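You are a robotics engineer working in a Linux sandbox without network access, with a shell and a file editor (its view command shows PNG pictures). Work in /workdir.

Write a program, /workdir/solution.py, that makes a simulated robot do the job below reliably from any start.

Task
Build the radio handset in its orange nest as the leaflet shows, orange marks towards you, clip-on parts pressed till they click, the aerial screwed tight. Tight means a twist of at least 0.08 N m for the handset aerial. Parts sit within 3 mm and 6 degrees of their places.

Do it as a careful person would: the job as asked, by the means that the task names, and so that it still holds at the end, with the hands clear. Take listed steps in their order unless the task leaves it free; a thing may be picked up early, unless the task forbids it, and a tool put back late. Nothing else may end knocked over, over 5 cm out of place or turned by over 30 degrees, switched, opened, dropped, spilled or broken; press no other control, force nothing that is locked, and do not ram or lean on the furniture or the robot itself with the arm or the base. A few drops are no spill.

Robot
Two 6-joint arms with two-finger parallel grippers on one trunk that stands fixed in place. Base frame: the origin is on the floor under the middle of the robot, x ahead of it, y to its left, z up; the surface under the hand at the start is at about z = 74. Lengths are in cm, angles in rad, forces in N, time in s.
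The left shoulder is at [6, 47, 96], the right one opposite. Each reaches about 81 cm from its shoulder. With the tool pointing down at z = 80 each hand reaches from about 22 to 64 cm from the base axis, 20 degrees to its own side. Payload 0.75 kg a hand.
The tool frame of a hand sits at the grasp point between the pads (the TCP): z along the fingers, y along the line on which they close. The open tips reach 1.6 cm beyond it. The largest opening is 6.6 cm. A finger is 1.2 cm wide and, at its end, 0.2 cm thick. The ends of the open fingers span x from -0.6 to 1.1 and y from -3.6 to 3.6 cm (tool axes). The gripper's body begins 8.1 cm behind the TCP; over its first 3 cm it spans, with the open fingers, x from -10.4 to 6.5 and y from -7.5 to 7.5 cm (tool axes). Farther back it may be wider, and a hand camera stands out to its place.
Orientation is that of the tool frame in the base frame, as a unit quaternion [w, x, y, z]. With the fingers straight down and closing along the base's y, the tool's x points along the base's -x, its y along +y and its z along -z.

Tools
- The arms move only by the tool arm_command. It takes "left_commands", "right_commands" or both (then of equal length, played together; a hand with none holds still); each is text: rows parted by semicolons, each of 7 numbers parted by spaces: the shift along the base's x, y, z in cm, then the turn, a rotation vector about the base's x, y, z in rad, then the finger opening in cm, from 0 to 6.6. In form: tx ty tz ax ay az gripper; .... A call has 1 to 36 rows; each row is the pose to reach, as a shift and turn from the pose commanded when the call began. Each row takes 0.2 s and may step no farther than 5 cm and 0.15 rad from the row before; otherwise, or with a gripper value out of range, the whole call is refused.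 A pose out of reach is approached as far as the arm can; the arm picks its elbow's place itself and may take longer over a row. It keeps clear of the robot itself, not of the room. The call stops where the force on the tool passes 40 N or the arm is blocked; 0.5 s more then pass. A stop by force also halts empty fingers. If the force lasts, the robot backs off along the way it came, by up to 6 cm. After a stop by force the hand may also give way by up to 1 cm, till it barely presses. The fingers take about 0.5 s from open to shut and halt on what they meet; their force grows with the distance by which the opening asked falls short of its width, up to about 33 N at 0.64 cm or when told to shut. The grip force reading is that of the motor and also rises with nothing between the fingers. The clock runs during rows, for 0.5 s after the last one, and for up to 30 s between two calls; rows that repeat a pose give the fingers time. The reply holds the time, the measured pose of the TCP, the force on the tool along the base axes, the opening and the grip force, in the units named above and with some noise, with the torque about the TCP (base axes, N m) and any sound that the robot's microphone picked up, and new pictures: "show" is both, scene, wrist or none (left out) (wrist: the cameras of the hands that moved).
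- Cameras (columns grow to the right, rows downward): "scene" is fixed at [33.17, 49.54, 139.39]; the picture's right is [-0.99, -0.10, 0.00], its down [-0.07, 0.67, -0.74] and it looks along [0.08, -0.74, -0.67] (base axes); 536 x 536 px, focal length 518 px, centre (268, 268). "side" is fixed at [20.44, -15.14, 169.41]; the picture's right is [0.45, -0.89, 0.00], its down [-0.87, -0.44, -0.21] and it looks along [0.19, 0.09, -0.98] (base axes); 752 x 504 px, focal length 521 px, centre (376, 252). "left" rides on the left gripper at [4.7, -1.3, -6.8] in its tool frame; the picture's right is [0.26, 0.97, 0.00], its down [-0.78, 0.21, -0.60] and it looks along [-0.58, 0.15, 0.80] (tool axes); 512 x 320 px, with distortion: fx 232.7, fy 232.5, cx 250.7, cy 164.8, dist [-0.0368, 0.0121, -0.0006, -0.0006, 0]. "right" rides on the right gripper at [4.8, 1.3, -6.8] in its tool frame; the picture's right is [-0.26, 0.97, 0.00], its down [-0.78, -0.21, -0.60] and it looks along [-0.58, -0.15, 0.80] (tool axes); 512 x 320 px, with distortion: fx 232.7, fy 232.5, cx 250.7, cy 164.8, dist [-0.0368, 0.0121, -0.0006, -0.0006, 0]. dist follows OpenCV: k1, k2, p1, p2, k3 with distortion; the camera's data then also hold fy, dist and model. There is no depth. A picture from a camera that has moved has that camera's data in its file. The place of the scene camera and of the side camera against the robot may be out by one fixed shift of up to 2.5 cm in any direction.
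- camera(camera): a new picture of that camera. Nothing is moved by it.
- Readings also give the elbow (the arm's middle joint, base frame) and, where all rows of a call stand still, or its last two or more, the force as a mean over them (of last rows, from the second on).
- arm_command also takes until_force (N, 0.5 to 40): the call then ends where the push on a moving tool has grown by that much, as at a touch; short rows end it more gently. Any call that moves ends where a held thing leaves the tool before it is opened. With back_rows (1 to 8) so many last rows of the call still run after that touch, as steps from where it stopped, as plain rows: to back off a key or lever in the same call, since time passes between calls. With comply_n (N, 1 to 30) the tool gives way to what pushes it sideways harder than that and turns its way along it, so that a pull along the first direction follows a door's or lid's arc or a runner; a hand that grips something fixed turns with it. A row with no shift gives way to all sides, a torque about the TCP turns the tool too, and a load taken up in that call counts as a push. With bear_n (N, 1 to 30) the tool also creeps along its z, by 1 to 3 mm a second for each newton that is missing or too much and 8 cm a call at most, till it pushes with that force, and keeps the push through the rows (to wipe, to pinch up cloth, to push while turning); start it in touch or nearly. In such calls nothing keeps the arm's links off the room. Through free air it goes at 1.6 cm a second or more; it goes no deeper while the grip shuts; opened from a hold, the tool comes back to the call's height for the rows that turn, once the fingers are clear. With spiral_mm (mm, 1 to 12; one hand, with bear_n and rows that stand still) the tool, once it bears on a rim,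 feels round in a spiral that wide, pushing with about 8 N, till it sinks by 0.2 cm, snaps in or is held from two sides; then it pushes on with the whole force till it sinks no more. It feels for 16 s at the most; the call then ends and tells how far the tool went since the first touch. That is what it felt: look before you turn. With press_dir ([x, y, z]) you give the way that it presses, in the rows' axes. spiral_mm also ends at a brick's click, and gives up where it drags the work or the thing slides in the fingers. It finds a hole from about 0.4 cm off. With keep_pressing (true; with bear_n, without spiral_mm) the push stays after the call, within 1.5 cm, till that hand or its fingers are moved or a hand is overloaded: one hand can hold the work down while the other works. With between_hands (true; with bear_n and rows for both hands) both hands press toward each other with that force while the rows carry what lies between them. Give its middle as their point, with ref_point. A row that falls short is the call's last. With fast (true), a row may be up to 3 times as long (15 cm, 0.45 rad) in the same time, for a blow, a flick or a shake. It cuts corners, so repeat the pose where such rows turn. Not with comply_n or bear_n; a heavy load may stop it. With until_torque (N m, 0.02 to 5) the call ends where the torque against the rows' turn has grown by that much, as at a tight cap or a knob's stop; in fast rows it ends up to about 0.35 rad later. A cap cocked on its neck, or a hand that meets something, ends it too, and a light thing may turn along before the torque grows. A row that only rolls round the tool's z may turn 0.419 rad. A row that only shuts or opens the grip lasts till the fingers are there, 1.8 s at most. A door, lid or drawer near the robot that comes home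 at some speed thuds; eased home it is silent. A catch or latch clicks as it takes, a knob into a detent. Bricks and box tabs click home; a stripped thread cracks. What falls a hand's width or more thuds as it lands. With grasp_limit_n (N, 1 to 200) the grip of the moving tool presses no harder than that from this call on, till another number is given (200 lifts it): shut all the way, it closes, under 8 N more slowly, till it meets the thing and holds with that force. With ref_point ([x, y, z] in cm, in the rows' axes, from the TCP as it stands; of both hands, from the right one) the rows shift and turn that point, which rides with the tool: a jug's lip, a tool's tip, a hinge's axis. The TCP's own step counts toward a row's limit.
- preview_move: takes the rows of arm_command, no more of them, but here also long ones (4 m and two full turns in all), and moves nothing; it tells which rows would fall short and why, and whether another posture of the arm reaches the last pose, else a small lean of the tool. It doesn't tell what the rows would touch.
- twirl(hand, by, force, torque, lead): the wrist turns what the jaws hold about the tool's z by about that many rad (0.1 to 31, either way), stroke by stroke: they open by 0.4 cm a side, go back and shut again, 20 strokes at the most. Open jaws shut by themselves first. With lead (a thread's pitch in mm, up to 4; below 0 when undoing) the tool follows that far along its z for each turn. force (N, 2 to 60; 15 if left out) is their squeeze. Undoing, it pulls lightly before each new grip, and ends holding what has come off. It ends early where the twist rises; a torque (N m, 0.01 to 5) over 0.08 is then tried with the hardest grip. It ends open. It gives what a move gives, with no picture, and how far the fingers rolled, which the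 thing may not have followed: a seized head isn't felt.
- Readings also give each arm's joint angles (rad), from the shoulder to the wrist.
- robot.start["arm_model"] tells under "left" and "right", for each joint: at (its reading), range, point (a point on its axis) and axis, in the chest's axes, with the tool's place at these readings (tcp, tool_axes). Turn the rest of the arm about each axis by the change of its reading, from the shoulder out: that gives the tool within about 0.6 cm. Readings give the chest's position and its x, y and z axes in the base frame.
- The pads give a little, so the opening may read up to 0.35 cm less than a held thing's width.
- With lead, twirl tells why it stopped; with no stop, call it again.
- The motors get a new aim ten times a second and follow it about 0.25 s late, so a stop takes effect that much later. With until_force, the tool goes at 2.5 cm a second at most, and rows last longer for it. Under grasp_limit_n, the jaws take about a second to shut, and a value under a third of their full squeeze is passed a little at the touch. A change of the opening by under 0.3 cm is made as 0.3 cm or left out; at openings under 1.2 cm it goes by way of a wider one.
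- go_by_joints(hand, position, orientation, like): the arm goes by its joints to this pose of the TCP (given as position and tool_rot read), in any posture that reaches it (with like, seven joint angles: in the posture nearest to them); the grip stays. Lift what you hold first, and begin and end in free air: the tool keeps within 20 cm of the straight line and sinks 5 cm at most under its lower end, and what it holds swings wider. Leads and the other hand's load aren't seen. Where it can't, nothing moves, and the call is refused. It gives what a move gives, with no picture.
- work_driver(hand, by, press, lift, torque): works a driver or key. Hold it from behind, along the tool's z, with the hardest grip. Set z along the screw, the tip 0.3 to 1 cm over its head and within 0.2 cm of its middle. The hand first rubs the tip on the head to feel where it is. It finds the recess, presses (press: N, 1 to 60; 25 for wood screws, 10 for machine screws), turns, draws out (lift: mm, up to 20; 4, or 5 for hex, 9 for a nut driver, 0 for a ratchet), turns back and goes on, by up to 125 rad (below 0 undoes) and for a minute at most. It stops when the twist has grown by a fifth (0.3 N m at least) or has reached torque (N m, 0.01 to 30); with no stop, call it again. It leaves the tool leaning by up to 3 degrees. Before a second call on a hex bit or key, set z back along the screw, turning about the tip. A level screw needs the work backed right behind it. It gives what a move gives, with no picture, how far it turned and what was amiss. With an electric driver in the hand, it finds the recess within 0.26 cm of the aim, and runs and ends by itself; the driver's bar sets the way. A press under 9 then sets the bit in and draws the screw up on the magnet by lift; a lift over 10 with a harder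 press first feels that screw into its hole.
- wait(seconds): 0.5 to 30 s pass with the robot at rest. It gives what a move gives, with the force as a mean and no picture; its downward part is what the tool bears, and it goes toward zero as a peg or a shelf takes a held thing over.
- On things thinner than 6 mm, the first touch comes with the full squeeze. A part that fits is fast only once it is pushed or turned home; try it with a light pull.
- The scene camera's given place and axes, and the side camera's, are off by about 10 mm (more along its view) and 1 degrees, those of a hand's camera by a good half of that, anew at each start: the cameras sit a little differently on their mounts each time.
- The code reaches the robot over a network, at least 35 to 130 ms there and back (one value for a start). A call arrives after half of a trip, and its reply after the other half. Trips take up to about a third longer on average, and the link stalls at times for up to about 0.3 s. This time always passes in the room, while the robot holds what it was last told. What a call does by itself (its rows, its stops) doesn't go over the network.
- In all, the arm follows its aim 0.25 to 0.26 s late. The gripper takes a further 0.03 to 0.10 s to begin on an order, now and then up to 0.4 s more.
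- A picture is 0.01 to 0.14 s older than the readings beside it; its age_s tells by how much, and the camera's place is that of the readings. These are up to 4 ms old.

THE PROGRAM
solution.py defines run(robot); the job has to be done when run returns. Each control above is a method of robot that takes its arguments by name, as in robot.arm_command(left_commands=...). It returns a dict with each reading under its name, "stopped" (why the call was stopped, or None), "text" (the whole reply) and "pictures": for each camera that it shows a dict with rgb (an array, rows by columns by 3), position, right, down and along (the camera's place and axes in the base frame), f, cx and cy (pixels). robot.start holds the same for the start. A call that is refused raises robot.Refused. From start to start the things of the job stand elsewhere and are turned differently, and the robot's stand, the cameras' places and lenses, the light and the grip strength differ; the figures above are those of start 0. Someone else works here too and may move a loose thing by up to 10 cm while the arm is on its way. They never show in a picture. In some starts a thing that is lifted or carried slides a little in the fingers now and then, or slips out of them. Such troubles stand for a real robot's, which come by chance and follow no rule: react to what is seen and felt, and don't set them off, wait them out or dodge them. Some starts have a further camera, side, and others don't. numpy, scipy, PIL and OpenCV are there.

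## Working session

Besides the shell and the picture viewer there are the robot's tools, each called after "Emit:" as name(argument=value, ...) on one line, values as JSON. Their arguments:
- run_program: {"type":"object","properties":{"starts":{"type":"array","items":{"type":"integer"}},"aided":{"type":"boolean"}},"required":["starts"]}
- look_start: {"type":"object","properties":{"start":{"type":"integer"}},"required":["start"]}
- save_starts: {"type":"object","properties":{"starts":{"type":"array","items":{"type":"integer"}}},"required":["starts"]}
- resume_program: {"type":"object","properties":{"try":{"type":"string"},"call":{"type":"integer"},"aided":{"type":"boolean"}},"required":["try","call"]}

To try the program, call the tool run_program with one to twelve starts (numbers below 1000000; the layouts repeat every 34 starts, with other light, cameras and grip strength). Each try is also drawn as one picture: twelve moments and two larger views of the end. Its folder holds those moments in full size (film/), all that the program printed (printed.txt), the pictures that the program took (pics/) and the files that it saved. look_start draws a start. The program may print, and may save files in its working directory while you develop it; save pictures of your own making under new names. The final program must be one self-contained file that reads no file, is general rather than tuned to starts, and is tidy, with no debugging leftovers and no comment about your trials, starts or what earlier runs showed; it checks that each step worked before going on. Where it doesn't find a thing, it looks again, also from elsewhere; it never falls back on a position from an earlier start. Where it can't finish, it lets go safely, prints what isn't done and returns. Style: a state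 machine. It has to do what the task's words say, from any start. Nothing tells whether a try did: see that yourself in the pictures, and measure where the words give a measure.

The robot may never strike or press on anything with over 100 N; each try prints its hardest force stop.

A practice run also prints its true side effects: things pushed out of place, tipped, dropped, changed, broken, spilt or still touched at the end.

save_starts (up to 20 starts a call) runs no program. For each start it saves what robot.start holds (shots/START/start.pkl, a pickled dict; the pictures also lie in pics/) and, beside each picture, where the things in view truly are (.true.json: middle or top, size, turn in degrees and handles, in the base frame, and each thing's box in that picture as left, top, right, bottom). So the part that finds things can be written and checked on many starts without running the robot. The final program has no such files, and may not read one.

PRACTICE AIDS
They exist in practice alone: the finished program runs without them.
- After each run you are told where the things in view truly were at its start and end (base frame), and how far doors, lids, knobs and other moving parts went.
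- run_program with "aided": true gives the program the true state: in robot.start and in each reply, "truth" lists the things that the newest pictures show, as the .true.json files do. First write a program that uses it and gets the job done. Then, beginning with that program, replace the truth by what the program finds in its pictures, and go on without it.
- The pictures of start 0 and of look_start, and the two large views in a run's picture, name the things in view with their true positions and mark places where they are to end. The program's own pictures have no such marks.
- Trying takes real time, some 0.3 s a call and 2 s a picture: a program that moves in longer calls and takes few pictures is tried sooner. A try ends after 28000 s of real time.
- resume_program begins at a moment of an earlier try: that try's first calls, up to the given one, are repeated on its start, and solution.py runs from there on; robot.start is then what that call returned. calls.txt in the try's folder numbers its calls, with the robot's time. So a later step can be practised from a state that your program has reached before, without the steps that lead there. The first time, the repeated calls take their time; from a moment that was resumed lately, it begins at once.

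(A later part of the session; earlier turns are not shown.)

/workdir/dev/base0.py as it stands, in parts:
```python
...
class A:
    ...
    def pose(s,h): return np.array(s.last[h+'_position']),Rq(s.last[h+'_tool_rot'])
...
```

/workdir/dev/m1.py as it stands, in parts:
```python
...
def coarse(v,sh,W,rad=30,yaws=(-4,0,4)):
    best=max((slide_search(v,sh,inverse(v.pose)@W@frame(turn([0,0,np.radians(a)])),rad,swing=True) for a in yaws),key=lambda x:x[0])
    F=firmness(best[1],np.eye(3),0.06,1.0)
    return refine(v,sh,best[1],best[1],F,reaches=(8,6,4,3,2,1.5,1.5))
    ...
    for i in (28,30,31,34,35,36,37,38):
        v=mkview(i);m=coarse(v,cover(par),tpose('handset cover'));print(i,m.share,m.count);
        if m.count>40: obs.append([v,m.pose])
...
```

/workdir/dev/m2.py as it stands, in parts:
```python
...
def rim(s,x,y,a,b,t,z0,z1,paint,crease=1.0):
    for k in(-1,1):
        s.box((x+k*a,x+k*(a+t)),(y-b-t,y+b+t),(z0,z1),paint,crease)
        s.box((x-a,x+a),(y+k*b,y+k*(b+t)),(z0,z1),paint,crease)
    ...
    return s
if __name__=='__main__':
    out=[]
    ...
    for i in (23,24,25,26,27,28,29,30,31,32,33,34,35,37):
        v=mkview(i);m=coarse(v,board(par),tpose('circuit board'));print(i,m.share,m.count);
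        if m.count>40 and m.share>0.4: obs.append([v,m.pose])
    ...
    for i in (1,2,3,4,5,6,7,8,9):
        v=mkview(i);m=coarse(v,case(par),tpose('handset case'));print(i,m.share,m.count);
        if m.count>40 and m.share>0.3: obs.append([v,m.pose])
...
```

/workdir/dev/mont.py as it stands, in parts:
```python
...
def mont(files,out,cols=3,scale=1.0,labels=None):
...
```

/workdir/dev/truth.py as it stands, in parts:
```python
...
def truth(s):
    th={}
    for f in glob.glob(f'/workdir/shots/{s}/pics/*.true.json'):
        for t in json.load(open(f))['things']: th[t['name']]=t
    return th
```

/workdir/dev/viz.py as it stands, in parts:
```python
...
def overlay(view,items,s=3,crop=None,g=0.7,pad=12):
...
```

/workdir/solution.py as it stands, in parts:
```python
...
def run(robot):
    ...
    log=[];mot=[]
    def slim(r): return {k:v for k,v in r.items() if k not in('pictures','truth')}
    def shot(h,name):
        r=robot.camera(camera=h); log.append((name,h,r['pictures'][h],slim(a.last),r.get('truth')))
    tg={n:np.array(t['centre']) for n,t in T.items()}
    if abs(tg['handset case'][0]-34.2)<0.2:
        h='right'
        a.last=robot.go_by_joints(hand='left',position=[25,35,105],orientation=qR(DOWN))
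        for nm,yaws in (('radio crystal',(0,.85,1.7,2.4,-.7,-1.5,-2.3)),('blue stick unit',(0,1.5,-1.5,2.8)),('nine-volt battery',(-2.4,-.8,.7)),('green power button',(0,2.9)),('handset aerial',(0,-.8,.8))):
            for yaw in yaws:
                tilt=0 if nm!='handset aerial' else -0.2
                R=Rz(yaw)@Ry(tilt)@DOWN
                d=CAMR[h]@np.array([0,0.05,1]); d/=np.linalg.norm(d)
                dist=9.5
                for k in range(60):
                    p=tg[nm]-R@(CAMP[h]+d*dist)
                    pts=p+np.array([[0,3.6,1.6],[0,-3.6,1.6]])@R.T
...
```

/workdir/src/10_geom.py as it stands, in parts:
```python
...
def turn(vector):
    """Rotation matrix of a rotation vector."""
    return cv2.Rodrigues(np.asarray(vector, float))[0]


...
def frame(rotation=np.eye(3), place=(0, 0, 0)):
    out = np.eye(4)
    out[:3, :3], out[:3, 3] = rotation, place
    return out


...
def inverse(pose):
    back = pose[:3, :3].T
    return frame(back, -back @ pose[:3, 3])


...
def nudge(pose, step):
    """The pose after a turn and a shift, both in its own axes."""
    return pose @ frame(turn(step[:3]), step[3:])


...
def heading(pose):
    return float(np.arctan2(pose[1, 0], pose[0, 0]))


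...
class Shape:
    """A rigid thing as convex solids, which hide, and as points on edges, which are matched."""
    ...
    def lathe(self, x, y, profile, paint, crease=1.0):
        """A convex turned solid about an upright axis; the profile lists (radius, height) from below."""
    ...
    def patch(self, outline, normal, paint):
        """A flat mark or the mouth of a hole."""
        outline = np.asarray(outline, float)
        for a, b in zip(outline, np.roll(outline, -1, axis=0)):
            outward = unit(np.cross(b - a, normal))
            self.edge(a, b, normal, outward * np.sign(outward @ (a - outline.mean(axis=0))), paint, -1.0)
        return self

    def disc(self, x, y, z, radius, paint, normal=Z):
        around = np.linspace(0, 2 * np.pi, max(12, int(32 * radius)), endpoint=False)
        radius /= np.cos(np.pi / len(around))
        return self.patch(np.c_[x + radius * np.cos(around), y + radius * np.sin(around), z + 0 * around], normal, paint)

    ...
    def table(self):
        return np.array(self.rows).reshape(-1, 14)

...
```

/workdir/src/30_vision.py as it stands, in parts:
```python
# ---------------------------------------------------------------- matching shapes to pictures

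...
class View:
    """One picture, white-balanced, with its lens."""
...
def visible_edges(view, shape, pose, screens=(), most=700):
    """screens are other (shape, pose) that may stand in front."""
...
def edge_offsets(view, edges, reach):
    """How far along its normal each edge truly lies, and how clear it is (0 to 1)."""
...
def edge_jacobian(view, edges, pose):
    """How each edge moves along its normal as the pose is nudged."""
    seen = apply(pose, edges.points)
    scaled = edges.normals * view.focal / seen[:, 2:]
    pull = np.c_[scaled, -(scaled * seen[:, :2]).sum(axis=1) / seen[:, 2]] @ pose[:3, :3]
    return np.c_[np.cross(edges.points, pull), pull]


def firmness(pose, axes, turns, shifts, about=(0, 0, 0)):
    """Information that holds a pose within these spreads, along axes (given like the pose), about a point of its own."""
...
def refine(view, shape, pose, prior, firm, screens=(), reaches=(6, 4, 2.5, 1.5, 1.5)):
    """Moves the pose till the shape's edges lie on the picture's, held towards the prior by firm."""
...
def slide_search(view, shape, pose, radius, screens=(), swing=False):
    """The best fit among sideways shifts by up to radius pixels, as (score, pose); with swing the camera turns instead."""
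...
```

View /workdir/tmp/m.png

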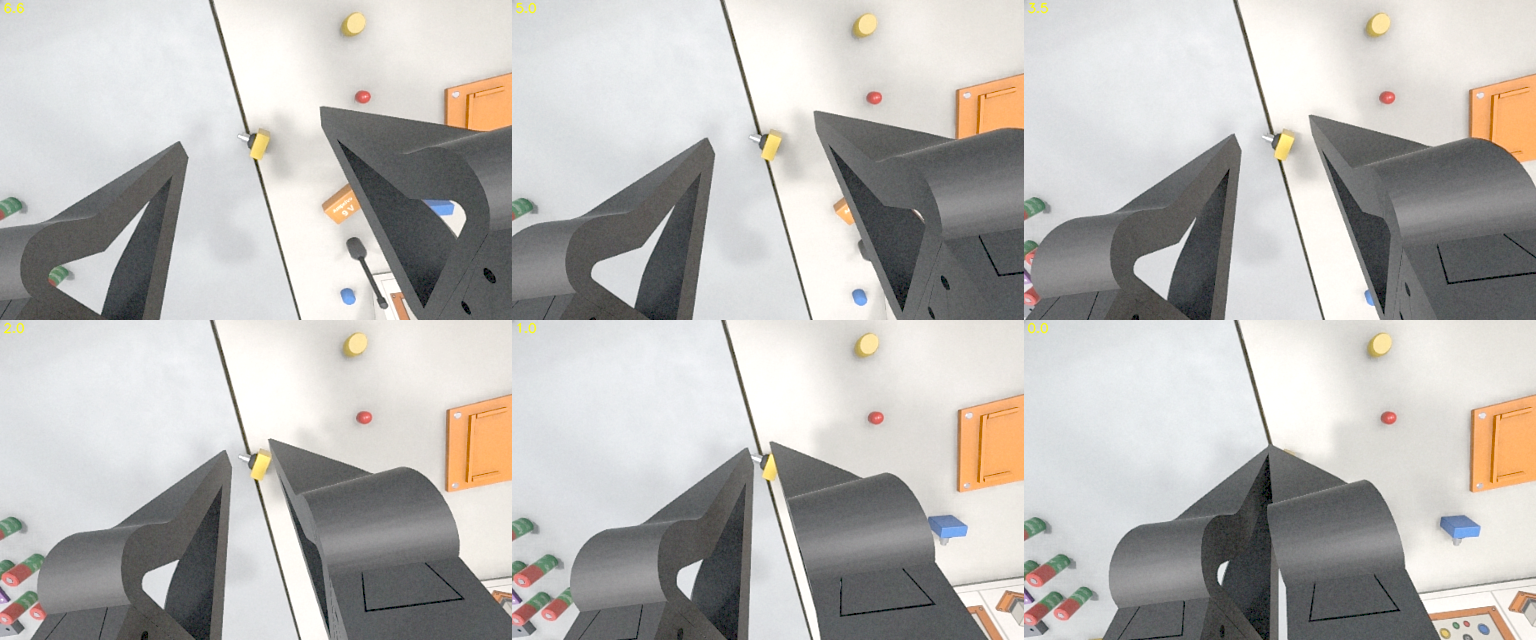

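View /workdir/tmp/m2.png

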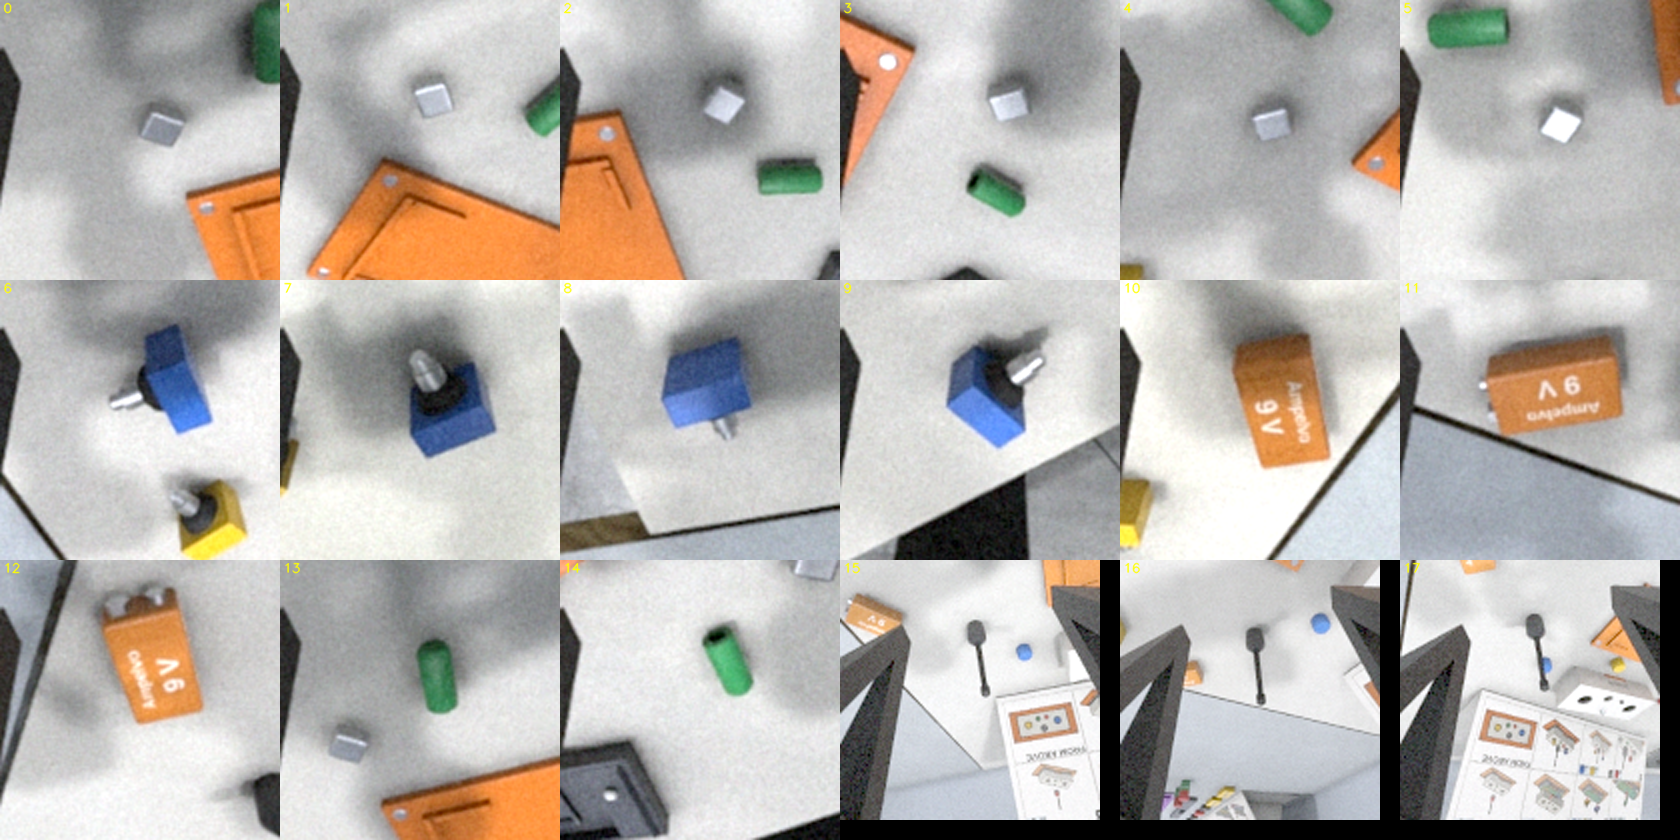

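```bash
cd /workdir/dev
cat > m3.py <<'E'
from m2 import *
import base0 as b
P={}
P['board']=dict(b0=1.06,b1=1.2,fx=4.2,fa=1.35,ft=.21,fh=.27,cx=0,cy=1.1,ca=.67,cb=.43,ct=.22,ch=.32,px=1.1,py=-1.3,pr=.3,ph=.27,l0=4.83,l1=6.4,ly=2.26)
P['cover']=dict(h=3.2,hx=4.2,hy=0,hr=1.075,bx=1.1,by=-1.3,br=.7,lx=-1.3,ly=-1.4,lr=.29,lh=.3,ax=0,ay=1.45,ar=.23,ah=.8,mx=1.5,m0=.03,m1=.65)
P['case']=dict(f=.2,h=1.2,t=.25,e0=4.6,eh=1.15,px=5.7,py=1.3,pr=.3,ph=.35,bx=0,by=0,ba=2.33,bb=1.37,bt=.16,bh=.32,mx=1.75,m0=.4,m1=1.1)
P['nest']=dict(z=.4,a=9.2,b=4.3,sx=8.55,sy=3.65,sh=.03,sr=.27,g0=4.65,f0=7.1,f1=7.4,y0=2.95,y1=3.3,fh=.3)
P['battery']=dict(a0=2.4,a1=2.05,b=1.3,h=1.7,ty=.64,r1=.4,r2=.3)
P['stick']=dict(a=1.3,h=1.2,r0=.9,r1=.65,h1=1.8,r2=.45,h2=2.7,r3=.3,h3=3.2)
P['cap']=dict(r=.9,h0=1.2,r1=.75,h=1.4)
P['lens']=dict(r=.6,h0=1.0,r1=.4,h=1.35)
P['button']=dict(r=.6,h0=2.25,r1=.4,h=2.5,b=.35)
P['aerial']=dict(r=1.,h0=2.2,h1=2.7,r1=.3,h2=8.2,r2=.42,h=9.)
P['crystal']=dict(a=.65,b=.4,h=1.4)
def case(p):
    s=Shape()
    s.box((-7,7),(-2.9,2.9),(0,p['f']),None)
    s.box((-7,7),(-2.9,2.9),(0,p['h']),'dark',solid=False)
    rim(s,0,0,7-p['t'],2.9-p['t'],p['t'],p['f'],p['h'],None)
    s.box((p['t']-7,7-p['t']),(p['t']-2.9,2.9-p['t']),(p['f'],p['h']),'plain',solid=False)
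    for k in(-1,1):
        s.box((k*p['e0'],k*(7-p['t'])),(p['t']-2.9,2.9-p['t']),(p['f'],p['eh']),'plain')
        s.lathe(k*p['px'],p['py'],[(p['pr'],p['eh']),(p['pr'],p['eh']+p['ph'])],'light')
    rim(s,p['bx'],p['by'],p['ba'],p['bb'],p['bt'],p['f'],p['f']+p['bh'],'plain')
    s.patch([(x,-2.92,z) for x,z in((-p['mx'],p['m0']),(p['mx'],p['m0']),(p['mx'],p['m1']),(-p['mx'],p['m1']))],-Y,'orange')
    return s
def battery(p):
    s=Shape().box((-p['a0'],p['a1']),(-p['b'],p['b']),(0,p['h']),'orange',.5)
    t=Shape().lathe(-p['h']/2,p['ty'],[(p['r1'],p['a1']),(p['r1'],2.4)],'plain').lathe(-p['h']/2,-p['ty'],[(p['r2'],p['a1']),(p['r2'],2.4)],'plain')
    return s.add(t,frame(turn([0,np.pi/2,0])))
def stick(paint):
    def f(p):
        s=Shape().box((-p['a'],p['a']),(-p['a'],p['a']),(0,p['h']),paint,.6)
        s.lathe(0,0,[(p['r0'],p['h']),(p['r1'],p['h1'])],'dark',.5)
        s.lathe(0,0,[(p['r2'],p['h1']),(p['r2'],p['h2'])],'plain',.5)
        return s.lathe(0,0,[(p['r3'],p['h2']),(p['r3'],p['h3'])],'plain',.5)
    return f
def knob(paint):
    def f(p):
        s=Shape().lathe(0,0,[(p['r'],0),(p['r'],p['h0']),(p['r1'],p['h'])],paint,0)
        return s.disc(0,0,0,p['b'],'dark',-Z) if 'b' in p else s
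    return f
def aerial(p):
    s=Shape().lathe(0,0,[(p['r'],0),(p['r'],p['h0']),(p['r1'],p['h1'])],'dark',0)
    return s.lathe(0,0,[(p['r1'],p['h1']),(p['r1'],p['h2'])],'dark',0).lathe(0,0,[(p['r2'],p['h2']),(p['r2'],p['h'])],'dark',0)
def crystal(p): return Shape().box((-p['a'],p['a']),(-p['b'],p['b']),(0,p['h']),'plain',1)
B={'nest':('nest',nest),'handset case':('case',case),'circuit board':('board',board),'handset cover':('cover',cover),'nine-volt battery':('battery',battery),
'blue stick unit':('stick',stick('blue')),'yellow stick unit':('stick',stick('yellow')),'blue thumb cap':('cap',knob('blue')),'yellow thumb cap':('cap',knob('yellow')),'red lamp lens':('lens',knob('red')),'green power button':('button',knob('green')),'handset aerial':('aerial',aerial),'radio crystal':('crystal',crystal)}
def tpose(t,sgn=1):
    R=turn([0,0,np.radians(t['yaw'])])
    if t['tilt']>45: R=R@turn([sgn*np.pi/2,0,0])
    c=np.array(t['centre'],float)
    if t['tilt']<45: c[2]=74+t['size'][2]/2
    return frame(R,c-R[:,2]*t['size'][2]/2)
def mkv(l):
    v=View(l[2])
    if l[1]=='right': polys=[[(0,200),(90,190),(183,132),(199,150),(150,320),(0,320)],[(308,96),(512,120),(512,320),(395,320),(308,135)]]
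    else: polys=[[(0,140),(185,102),(188,140),(85,320),(0,320)],[(322,140),(400,190),(512,205),(512,320),(350,320),(308,165)]]
    for p in polys: cv2.fillPoly(v.blocked,[np.array(p)],1)
    return v
def scene_fit(v,SH,W):
    world=Shape()
    for n in W:
        if np.linalg.norm(W[n][:3,3]-v.pose[:3,3])<45: world.add(SH[n],W[n])
    best=None;T0=inverse(v.pose)
    for roll,dz in product((-3,0,3),(0,)):
        sc,T=slide_search(v,world,frame(turn([0,0,np.radians(roll)]))@T0,30,swing=True)
        F=firmness(T,np.eye(3),0.06,1.0,about=v.pose[:3,3])
        m=refine(v,world,T,T,F,reaches=(14,10,8,6,4,3,2,1.5,1.5))
        if best is None or m.share>best.share: best=m
    return best
if __name__=='__main__':
    SH={n:f(P[k]) for n,(k,f) in B.items()}
    data=[]
    for s,LL,nestp in ((21,L,(41.6,-3.7,-89)),(1,pickle.load(open('../runs/007_start1/log.pkl','rb'))[0],None)):
        TT=truth(s);W={n:tpose(TT[n]) for n in B if n in TT}
        if nestp is None:
            v=View(pickle.load(open(f'../shots/{s}/start.pkl','rb'))['pictures']['side'])
            v=mkv(LL[1]);m=max([coarse(v,SH['nest'],frame(turn([0,0,np.radians(a)]),(x,y,74)),40) for a in(-100,-90,-80) for x in(44,47) for y in (-9,-6)],key=lambda m:m.share)
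            N=v.pose@m.pose;nestp=(N[0,3],N[1,3],np.degrees(heading(N)));print(nestp,m.share)
        W['nest']=frame(turn([0,0,np.radians(nestp[2])]),(*nestp[:2],74))
        C=[]
        for i,l in enumerate(LL):
            v=mkv(l);m=scene_fit(v,SH,W);C.append(inverse(m.pose));print(s,i,l[0],round(m.share,2),int(m.count),np.degrees(gap(v.told,C[-1])[:3]),gap(v.told,C[-1])[3:])
        data.append((s,LL,W,C))
    pickle.dump(data,open('m3.pkl','wb'))
    s,LL,W,C=data[1]
    mont([overlay(mkv(LL[i]),[(SH[n],inverse(C[i])@W[n]) for n in W],1.6) for i in (0,6,9,11,14,17)],'../tmp/m.png',2,1)
E
time python3 m3.py
```

```text
21 0 nest 0.52 242 [0.878 0.253 0.239] [-0.378  0.344 -1.219]
21 1 nest 0.57 247 [-1.485 -1.163  0.57 ] [ 0.5    0.063 -0.794]
21 2 nest 0.39 183 [-0.621  0.439  0.195] [-0.122 -0.008 -0.162]
21 3 nest 0.5 207 [-0.188 -1.526 -0.053] [-0.082  0.105 -1.198]
21 4 handset case 0.46 203 [-0.846 -0.294  0.903] [ 0.464 -0.446 -1.04 ]
21 5 handset case 0.62 334 [-1.554 -0.591  0.818] [ 0.351 -0.019 -1.036]
21 6 handset case 0.58 249 [-0.484  0.999  1.529] [-0.626 -0.779 -1.136]
21 7 handset case 0.57 254 [ 0.974 -1.356 -0.165] [ 0.039  0.327 -0.577]
21 8 handset case 0.51 216 [-3.175 -0.21   1.32 ] [ 0.313 -0.987 -1.003]
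21 9 handset case 0.61 320 [-0.504  1.745  1.693] [-0.527 -0.246 -0.727]
21 10 nine-volt battery 0.53 236 [ 0.015 -0.897  0.816] [ 0.348  0.273 -1.544]
21 11 yellow stick unit 0.49 211 [ 0.365 -0.725  0.362] [ 0.045  0.505 -1.396]
21 12 yellow stick unit 0.26 40 [-1.898  3.818 -2.641] [-0.367  0.523 -0.587]
21 13 yellow stick unit 0.4 152 [-0.811 -2.567  0.333] [ 0.182 -0.027  0.216]
21 14 red lamp lens 0.39 140 [-1.398 -0.838 -0.657] [ 0.17  -0.026 -0.761]
21 15 red lamp lens 0.49 249 [-1.614  0.827  0.162] [-0.534 -0.389 -1.142]
21 16 red lamp lens 0.32 103 [ 4.156 -1.959  1.524] [ 0.393  0.824 -1.115]
21 17 red lamp lens 0.47 206 [-1.44  -0.832  1.758] [-0.214 -0.37  -0.978]
21 18 yellow thumb cap 0.54 273 [-0.326 -1.623  0.377] [ 0.762  0.005 -1.728]
21 19 yellow thumb cap 0.53 215 [-1.294 -1.098  0.255] [ 0.428 -0.103 -1.259]
21 20 yellow thumb cap 0.64 83 [ 7.846 -0.057  1.574] [-0.158  1.575 -0.937]
21 21 yellow thumb cap 0.37 173 [-3.477 -6.174 -0.662] [ 1.068 -0.853  0.786]
21 22 yellow thumb cap 0.68 53 [-1.607  0.319  1.852] [ 0.026 -0.298 -1.32 ]
21 23 green power button 0.72 424 [ 1.661 -0.4    0.133] [ 0.401  0.047 -0.443]
21 24 green power button 0.5 76 [1.813 0.317 1.309] [-0.266  0.369 -0.29 ]
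21 25 green power button 0.44 173 [ 0.765  0.39  -0.942] [-0.41  -0.557 -0.1  ]
21 26 green power button 0.43 84 [-1.61  -4.109 -3.321] [ 1.497 -0.324 -0.657]
21 27 green power button 0.68 228 [ 1.867 -1.727  0.266] [ 0.527  0.129 -0.716]
21 28 circuit board 0.86 356 [ 1.803 -0.651  0.094] [ 0.327  0.036 -0.333]
21 29 circuit board 0.78 288 [0.324 0.588 0.782] [-0.325 -0.252 -0.279]
21 30 circuit board 0.72 312 [ 0.529 -1.467 -0.588] [ 0.463 -0.587 -0.583]
21 31 circuit board 0.79 457 [-0.568 -0.507 -0.047] [-0.175 -0.666 -0.596]
21 32 circuit board 0.77 260 [ 1.564 -0.703  0.232] [-0.058 -0.09  -0.622]
21 33 circuit board 0.8 363 [ 0.71  -1.938 -0.207] [ 0.662 -0.616 -0.515]
21 34 handset cover 0.72 326 [ 1.545 -0.234  0.291] [ 0.195 -0.007 -0.296]
21 35 handset cover 0.79 323 [0.062 0.21  0.702] [-0.341 -0.321 -0.334]
21 36 handset cover 0.58 237 [ 0.962 -1.567 -0.403] [ 0.578 -0.419 -0.512]
21 37 handset cover 0.68 395 [-0.341 -0.978 -0.11 ] [-0.099 -0.731 -0.519]
21 38 handset cover 0.65 320 [0.478 0.025 0.252] [-0.273 -0.301 -0.662]
(np.float64(45.526373328044656), np.float64(-7.237715750271597), np.float64(-86.5790258139904)) 0.7676589524637013
1 0 radio crystal 0.32 150 [-1.663 -0.384  2.387] [-0.929  0.203  0.046]
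1 1 radio crystal 0.35 175 [-2.74   1.865 -0.81 ] [-0.774 -0.064 -0.151]
1 2 radio crystal 0.44 201 [-3.892 -1.377  5.144] [ 0.443 -0.115 -0.007]
1 3 radio crystal 0.39 142 [-3.333 -2.336  2.434] [0.147 0.902 0.228]
1 4 radio crystal 0.45 134 [-2.861 -1.542  2.924] [-0.418 -0.649 -0.049]
1 5 radio crystal 0.32 120 [-0.138 -1.957  0.249] [-0.639  1.553  0.056]
1 6 blue stick unit 0.38 118 [-0.176 -1.892  2.784] [-0.341  1.059 -0.341]
1 7 blue stick unit 0.38 165 [-0.08  -2.372 -0.181] [-0.268  1.299 -0.508]
1 8 blue stick unit 0.31 43 [-3.811  0.406  1.678] [-0.324  0.07  -1.067]
1 9 blue stick unit 0.32 128 [-0.374 -2.499 -0.083] [-0.086  0.861 -0.149]
1 10 nine-volt battery 0.39 157 [-0.956 -1.796  2.908] [-0.131  0.95  -0.871]
1 11 nine-volt battery 0.38 163 [ 3.051 -3.355  1.819] [ 0.343  1.953 -0.703]
1 12 nine-volt battery 0.54 327 [-0.304 -0.622  4.404] [-0.402  1.031 -0.919]
1 13 green power button 0.38 225 [-3.06  -1.682  3.282] [-0.114 -0.56   0.299]
1 14 green power button 0.45 175 [-2.022 -3.481 -2.064] [0.648 1.068 0.517]
1 15 handset aerial 0.36 155 [-3.234 -0.784  1.436] [-0.671 -0.751 -0.9  ]
1 16 handset aerial 0.38 176 [ 1.734 -2.161  1.639] [-0.263  1.452 -0.643]
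1 17 handset aerial 0.5 259 [-0.62  -1.259  4.073] [-0.283  1.204 -0.974]
real	1m55.030s
user	2m46.156s
sys	0m1.392s
```

View /workdir/tmp/m.png

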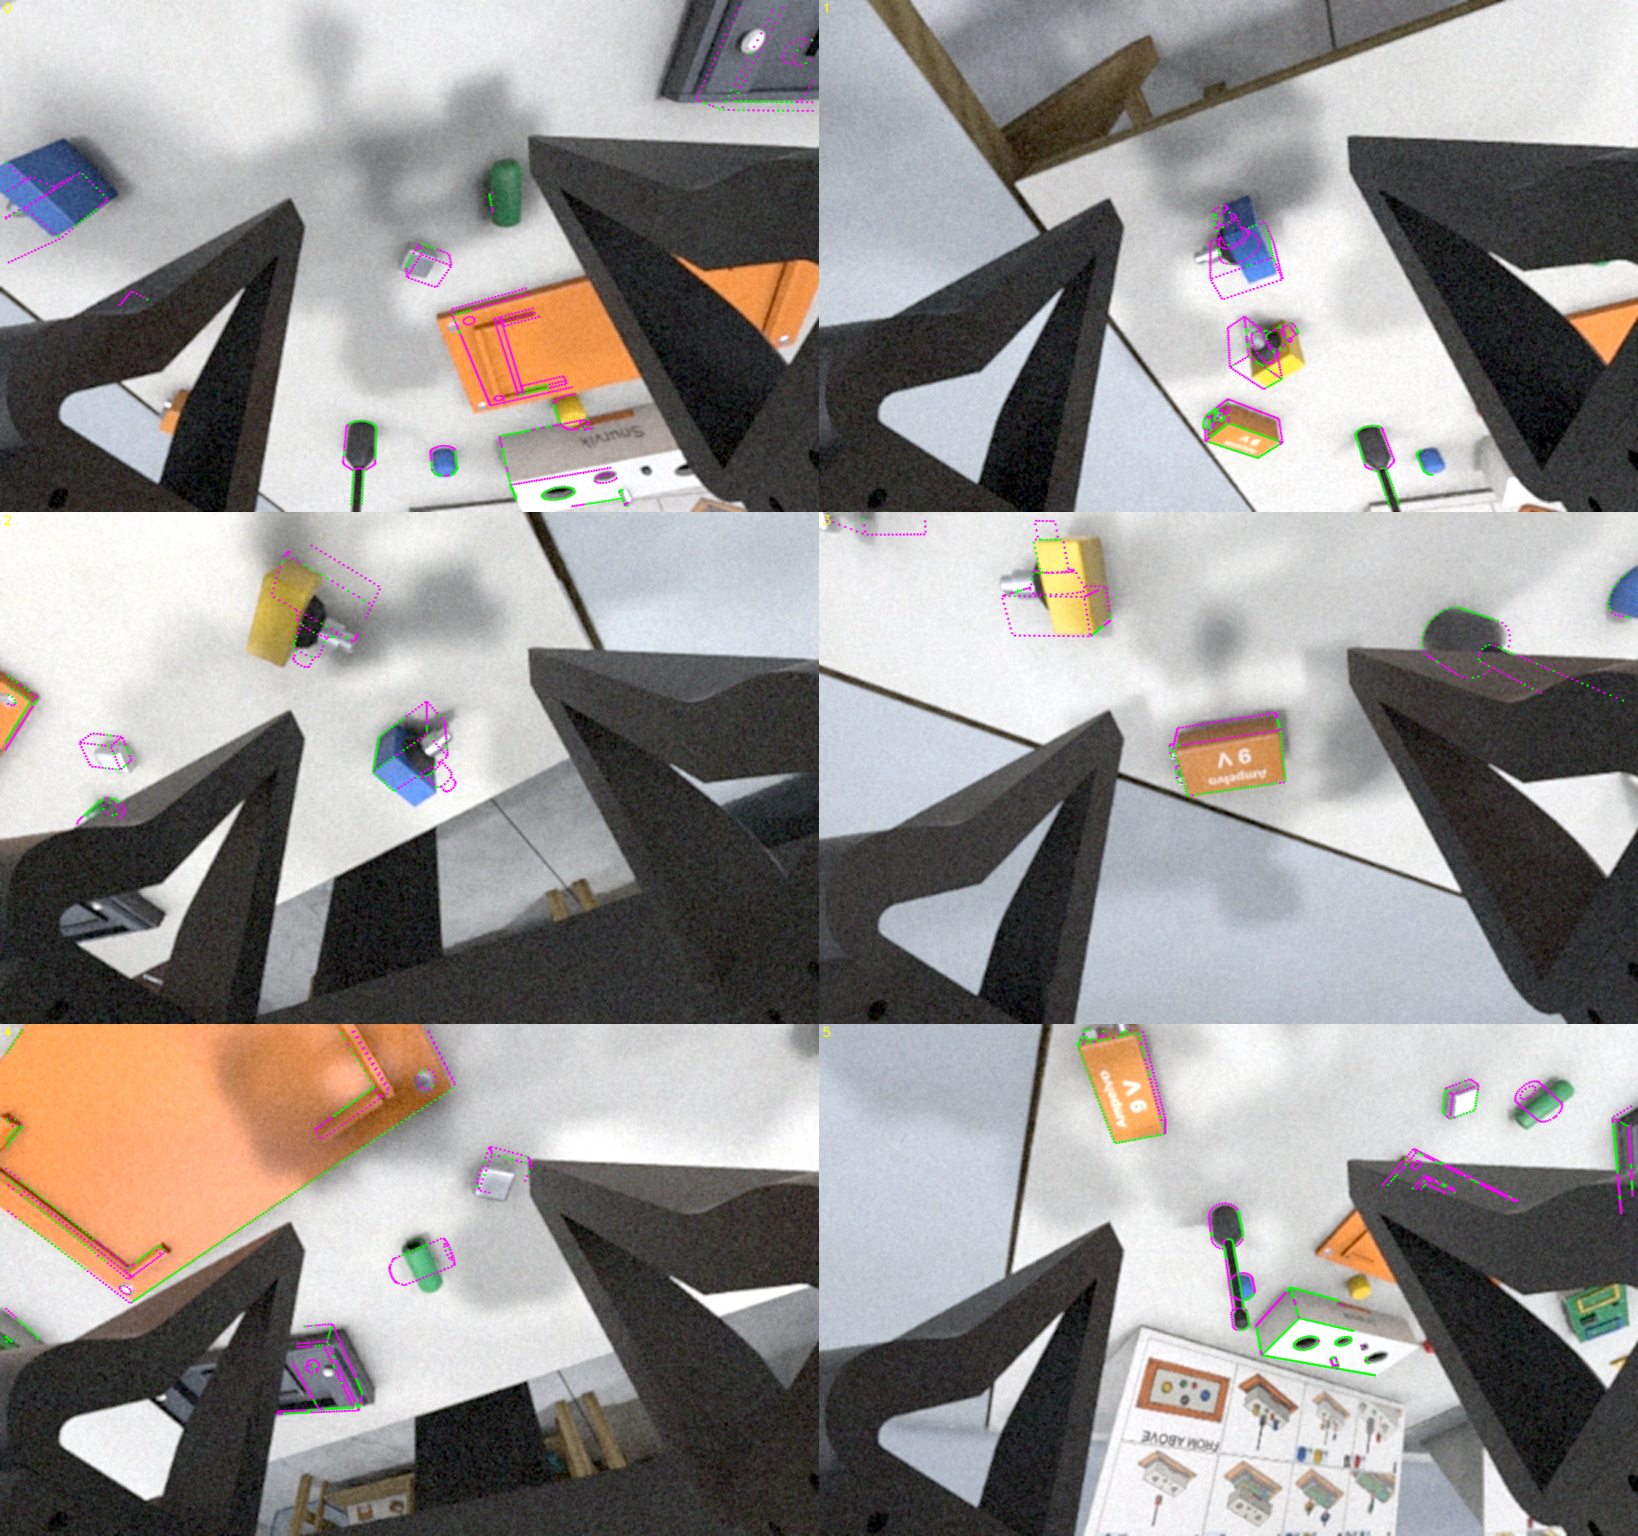

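```bash
cd /workdir/dev; export OPENBLAS_NUM_THREADS=1; cat > m4.py <<'E'
from m3 import *
import m3
def tpose(t):
    R=turn([0,0,np.radians(t['yaw'])])
    if t['tilt']>45: R=R@turn([np.pi/2,0,0]) if 'crystal' in t['name'] else R@turn([0,np.pi/2,0])
    c=np.array(t['centre'],float)
    if t['tilt']<45: c[2]=74+t['size'][2]/2
    return frame(R,c-R[:,2]*t['size'][2]/2)
P['cap'].update(r=.8,r1=.68);P['lens'].update(r=.55);P['button'].update(r=.55);P['aerial'].update(r=.85,r1=.25,r2=.35)
def adj(T):
    R,p=T[:3,:3],T[:3,3];A=np.zeros((6,6));A[:3,:3]=A[3:,3:]=R;A[3:,:3]=np.cross(np.eye(3),p)@R;return A
if __name__=='__main__':
    data=pickle.load(open('m3.pkl','rb'))
    SH={n:f(P[k]) for n,(k,f) in B.items()}
    V=[];WW=[];W0=[]
    for d,(s,LL,W,C) in enumerate(data):
        TT=truth(s);W.update({n:tpose(TT[n]) for n in B if n in TT})
        if s==1:
            v=mkv(LL[17]);W['nest']=frame(turn([0,0,np.radians(-86)]),(45.6,-8.1,74))
        WW.append(W);W0.append(dict(W))
        for i,l in enumerate(LL):
            v=mkv(l)
            if s==1 or 10<=i<=27: C[i]=inverse(scene_fit(v,SH,W).pose)
            V.append([d,v,C[i],l])
    fixed={('board','b1'),('battery','a0'),('crystal','h'),('crystal','a'),('crystal','b'),('stick','a')}
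    free=[(k,q) for k in P for q in P[k] if (k,q) not in fixed];P0={k:dict(v) for k,v in P.items()}
    objs=[(d,n) for d in range(2) for n in WW[d]]
    NF=len(free);N=NF+6*len(objs)+6*len(V)
    for it,reach in enumerate((8,6,4,3,3,2,2,1.5,1.5,1.5,1.5)):
        SH={n:f(P[k]) for n,(k,f) in B.items()};D={}
        for n,(k,f) in B.items():
            D[n]=[]
            for j,(kk,q) in enumerate(free):
                if kk!=k or it<2: continue
                for eps in(1e-4,-1e-4):
                    t=f({**P[k],q:P[k][q]+eps}).table
                    if t.shape==SH[n].table.shape: D[n].append((j,(t[:,:3]-SH[n].table[:,:3])/eps));break
        H=np.zeros((N,N));g=np.zeros(N);sh=[]
        for i,(d,v,C,l) in enumerate(V):
            ic=NF+6*len(objs)+6*i+np.arange(6);a=bb=0
            for n,Wn in WW[d].items():
                T=inverse(C)@Wn
                if np.linalg.norm(T[:3,3])>32: continue
                e=visible_edges(v,SH[n],T)
                if len(e.index)<8: continue
                off,cl=edge_offsets(v,e,reach);J=edge_jacobian(v,e,T)
                A=np.column_stack([(t[e.index]*J[:,3:]).sum(1) for j,t in D[n]]+[J,-J@adj(inverse(T))])
                w=cl*e.weights/(1+(off/(0.5*reach))**2)**2/0.25*min(1,(14/T[2,3])**2)
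                ix=np.r_[[j for j,t in D[n]],NF+6*objs.index((d,n))+np.arange(6),ic].astype(int)
                H[np.ix_(ix,ix)]+=A.T@(A*w[:,None]);g[ix]+=A.T@(w*off);a+=(e.weights*cl*(abs(off)<.7)).sum();bb+=e.weights.sum()
            F=np.diag(1/np.array([.05]*3+[1.]*3)**2);H[np.ix_(ic,ic)]+=F;g[ic]+=F@gap(C,v.told);sh.append(a/max(bb,1))
        for k,(d,n) in enumerate(objs):
            ix=NF+6*k+np.arange(6);F=firmness(WW[d][n],np.eye(3),[1e-4,1e-4,.006 if n!='nest' else .1],[.02,.02,.002 if truth(21).get(n,{'tilt':0})['tilt']<45 else .03] if n!='nest' else [1,1,.001],about=SH[n].centre)
            H[np.ix_(ix,ix)]+=F;g[ix]+=F@gap(WW[d][n],W0[d][n])
        for j,(k,q) in enumerate(free): H[j,j]+=1/.2**2;g[j]+=(P0[k][q]-P[k][q])/.2**2
        x=np.linalg.solve(H,g)
        for j,(k,q) in enumerate(free): P[k][q]+=x[j]
        for k,(d,n) in enumerate(objs): WW[d][n]=nudge(WW[d][n],x[NF+6*k:NF+6*k+6])
        for i,o in enumerate(V): o[2]=nudge(o[2],x[NF+6*len(objs)+6*i:][:6])
    print(np.round(sh,2))
    for k in P: print(k,' '.join('%s=%.3f'%x for x in P[k].items()))
    for d in range(2): print(WW[d]['nest'][:3,3],np.degrees(heading(WW[d]['nest'])))
    pickle.dump((P,WW,[(d,C,l) for d,v,C,l in V],sh),open('m4.pkl','wb'))
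    ims=[]
    for i,n in ((10,'nine-volt battery'),(51,'nine-volt battery'),(11,'yellow stick unit'),(13,'yellow stick unit'),(45,'blue stick unit'),(14,'red lamp lens'),(18,'yellow thumb cap'),(23,'green power button'),(24,'green power button'),(40,'radio crystal'),(36,'radio crystal'),(55,'handset aerial')):
        d,v,C,l=V[i];im=overlay(v,[(SH[n],inverse(C)@WW[d][n])],5 if 'aerial' not in n else 2.5,True,pad=6);ims.append(im)
    mont(ims,'../tmp/m.png',4,1)
E
time python3 m4.py
```

```text
[0.63 0.73 0.42 0.6  0.54 0.48 0.64 0.59 0.7  0.58 0.76 0.63 0.19 0.42 0.49 0.65 0.58 0.49 0.89 0.71 0.79 0.55 0.96 0.71 0.71 0.39 0.79 0.72 0.9  0.79 0.84
 0.9  0.85 0.87 0.77 0.81 0.72 0.72 0.77 0.44 0.43 0.44 0.51 0.51 0.5  0.72 0.66 0.85 0.45 0.62 0.76 0.76 0.48 0.5  0.54 0.62 0.73]
board b0=1.132 b1=1.200 fx=4.206 fa=1.346 ft=0.213 fh=0.273 cx=0.004 cy=1.097 ca=0.668 cb=0.418 ct=0.226 ch=0.305 px=1.102 py=-1.304 pr=0.297 ph=0.283 l0=4.835 l1=6.409 ly=2.241
cover h=3.143 hx=4.209 hy=0.004 hr=1.077 bx=1.105 by=-1.296 br=0.700 lx=-1.302 ly=-1.397 lr=0.286 lh=0.282 ax=0.006 ay=1.461 ar=0.241 ah=0.734 mx=1.659 m0=0.020 m1=0.648
case f=0.256 h=1.028 t=0.231 e0=4.645 eh=1.110 px=5.733 py=1.289 pr=0.329 ph=0.322 bx=-0.054 by=-0.003 ba=2.374 bb=1.420 bt=0.144 bh=0.030 mx=2.025 m0=0.350 m1=1.072
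nest z=0.358 a=9.164 b=4.387 sx=8.599 sy=3.718 sh=0.006 sr=0.260 g0=4.682 f0=7.187 f1=7.422 y0=3.007 y1=3.292 fh=0.145
battery a0=2.400 a1=2.028 b=1.246 h=1.541 ty=0.620 r1=0.350 r2=0.273
stick a=1.300 h=1.251 r0=0.942 r1=0.602 h1=1.867 r2=0.441 h2=2.610 r3=0.283 h3=3.076
cap r=0.878 h0=1.056 r1=0.808 h=1.268
lens r=0.592 h0=0.795 r1=0.457 h=1.166
button r=0.570 h0=2.101 r1=0.419 h=2.456 b=0.508
aerial r=0.952 h0=1.938 h1=2.624 r1=0.275 h2=8.137 r2=0.370 h=8.890
crystal a=0.650 b=0.400 h=1.400
[41.72  -3.297 74.001] -89.73747695297531
[46.126 -8.013 74.   ] -88.01406792481721
real	2m37.460s
user	2m34.410s
sys	0m1.980s
```

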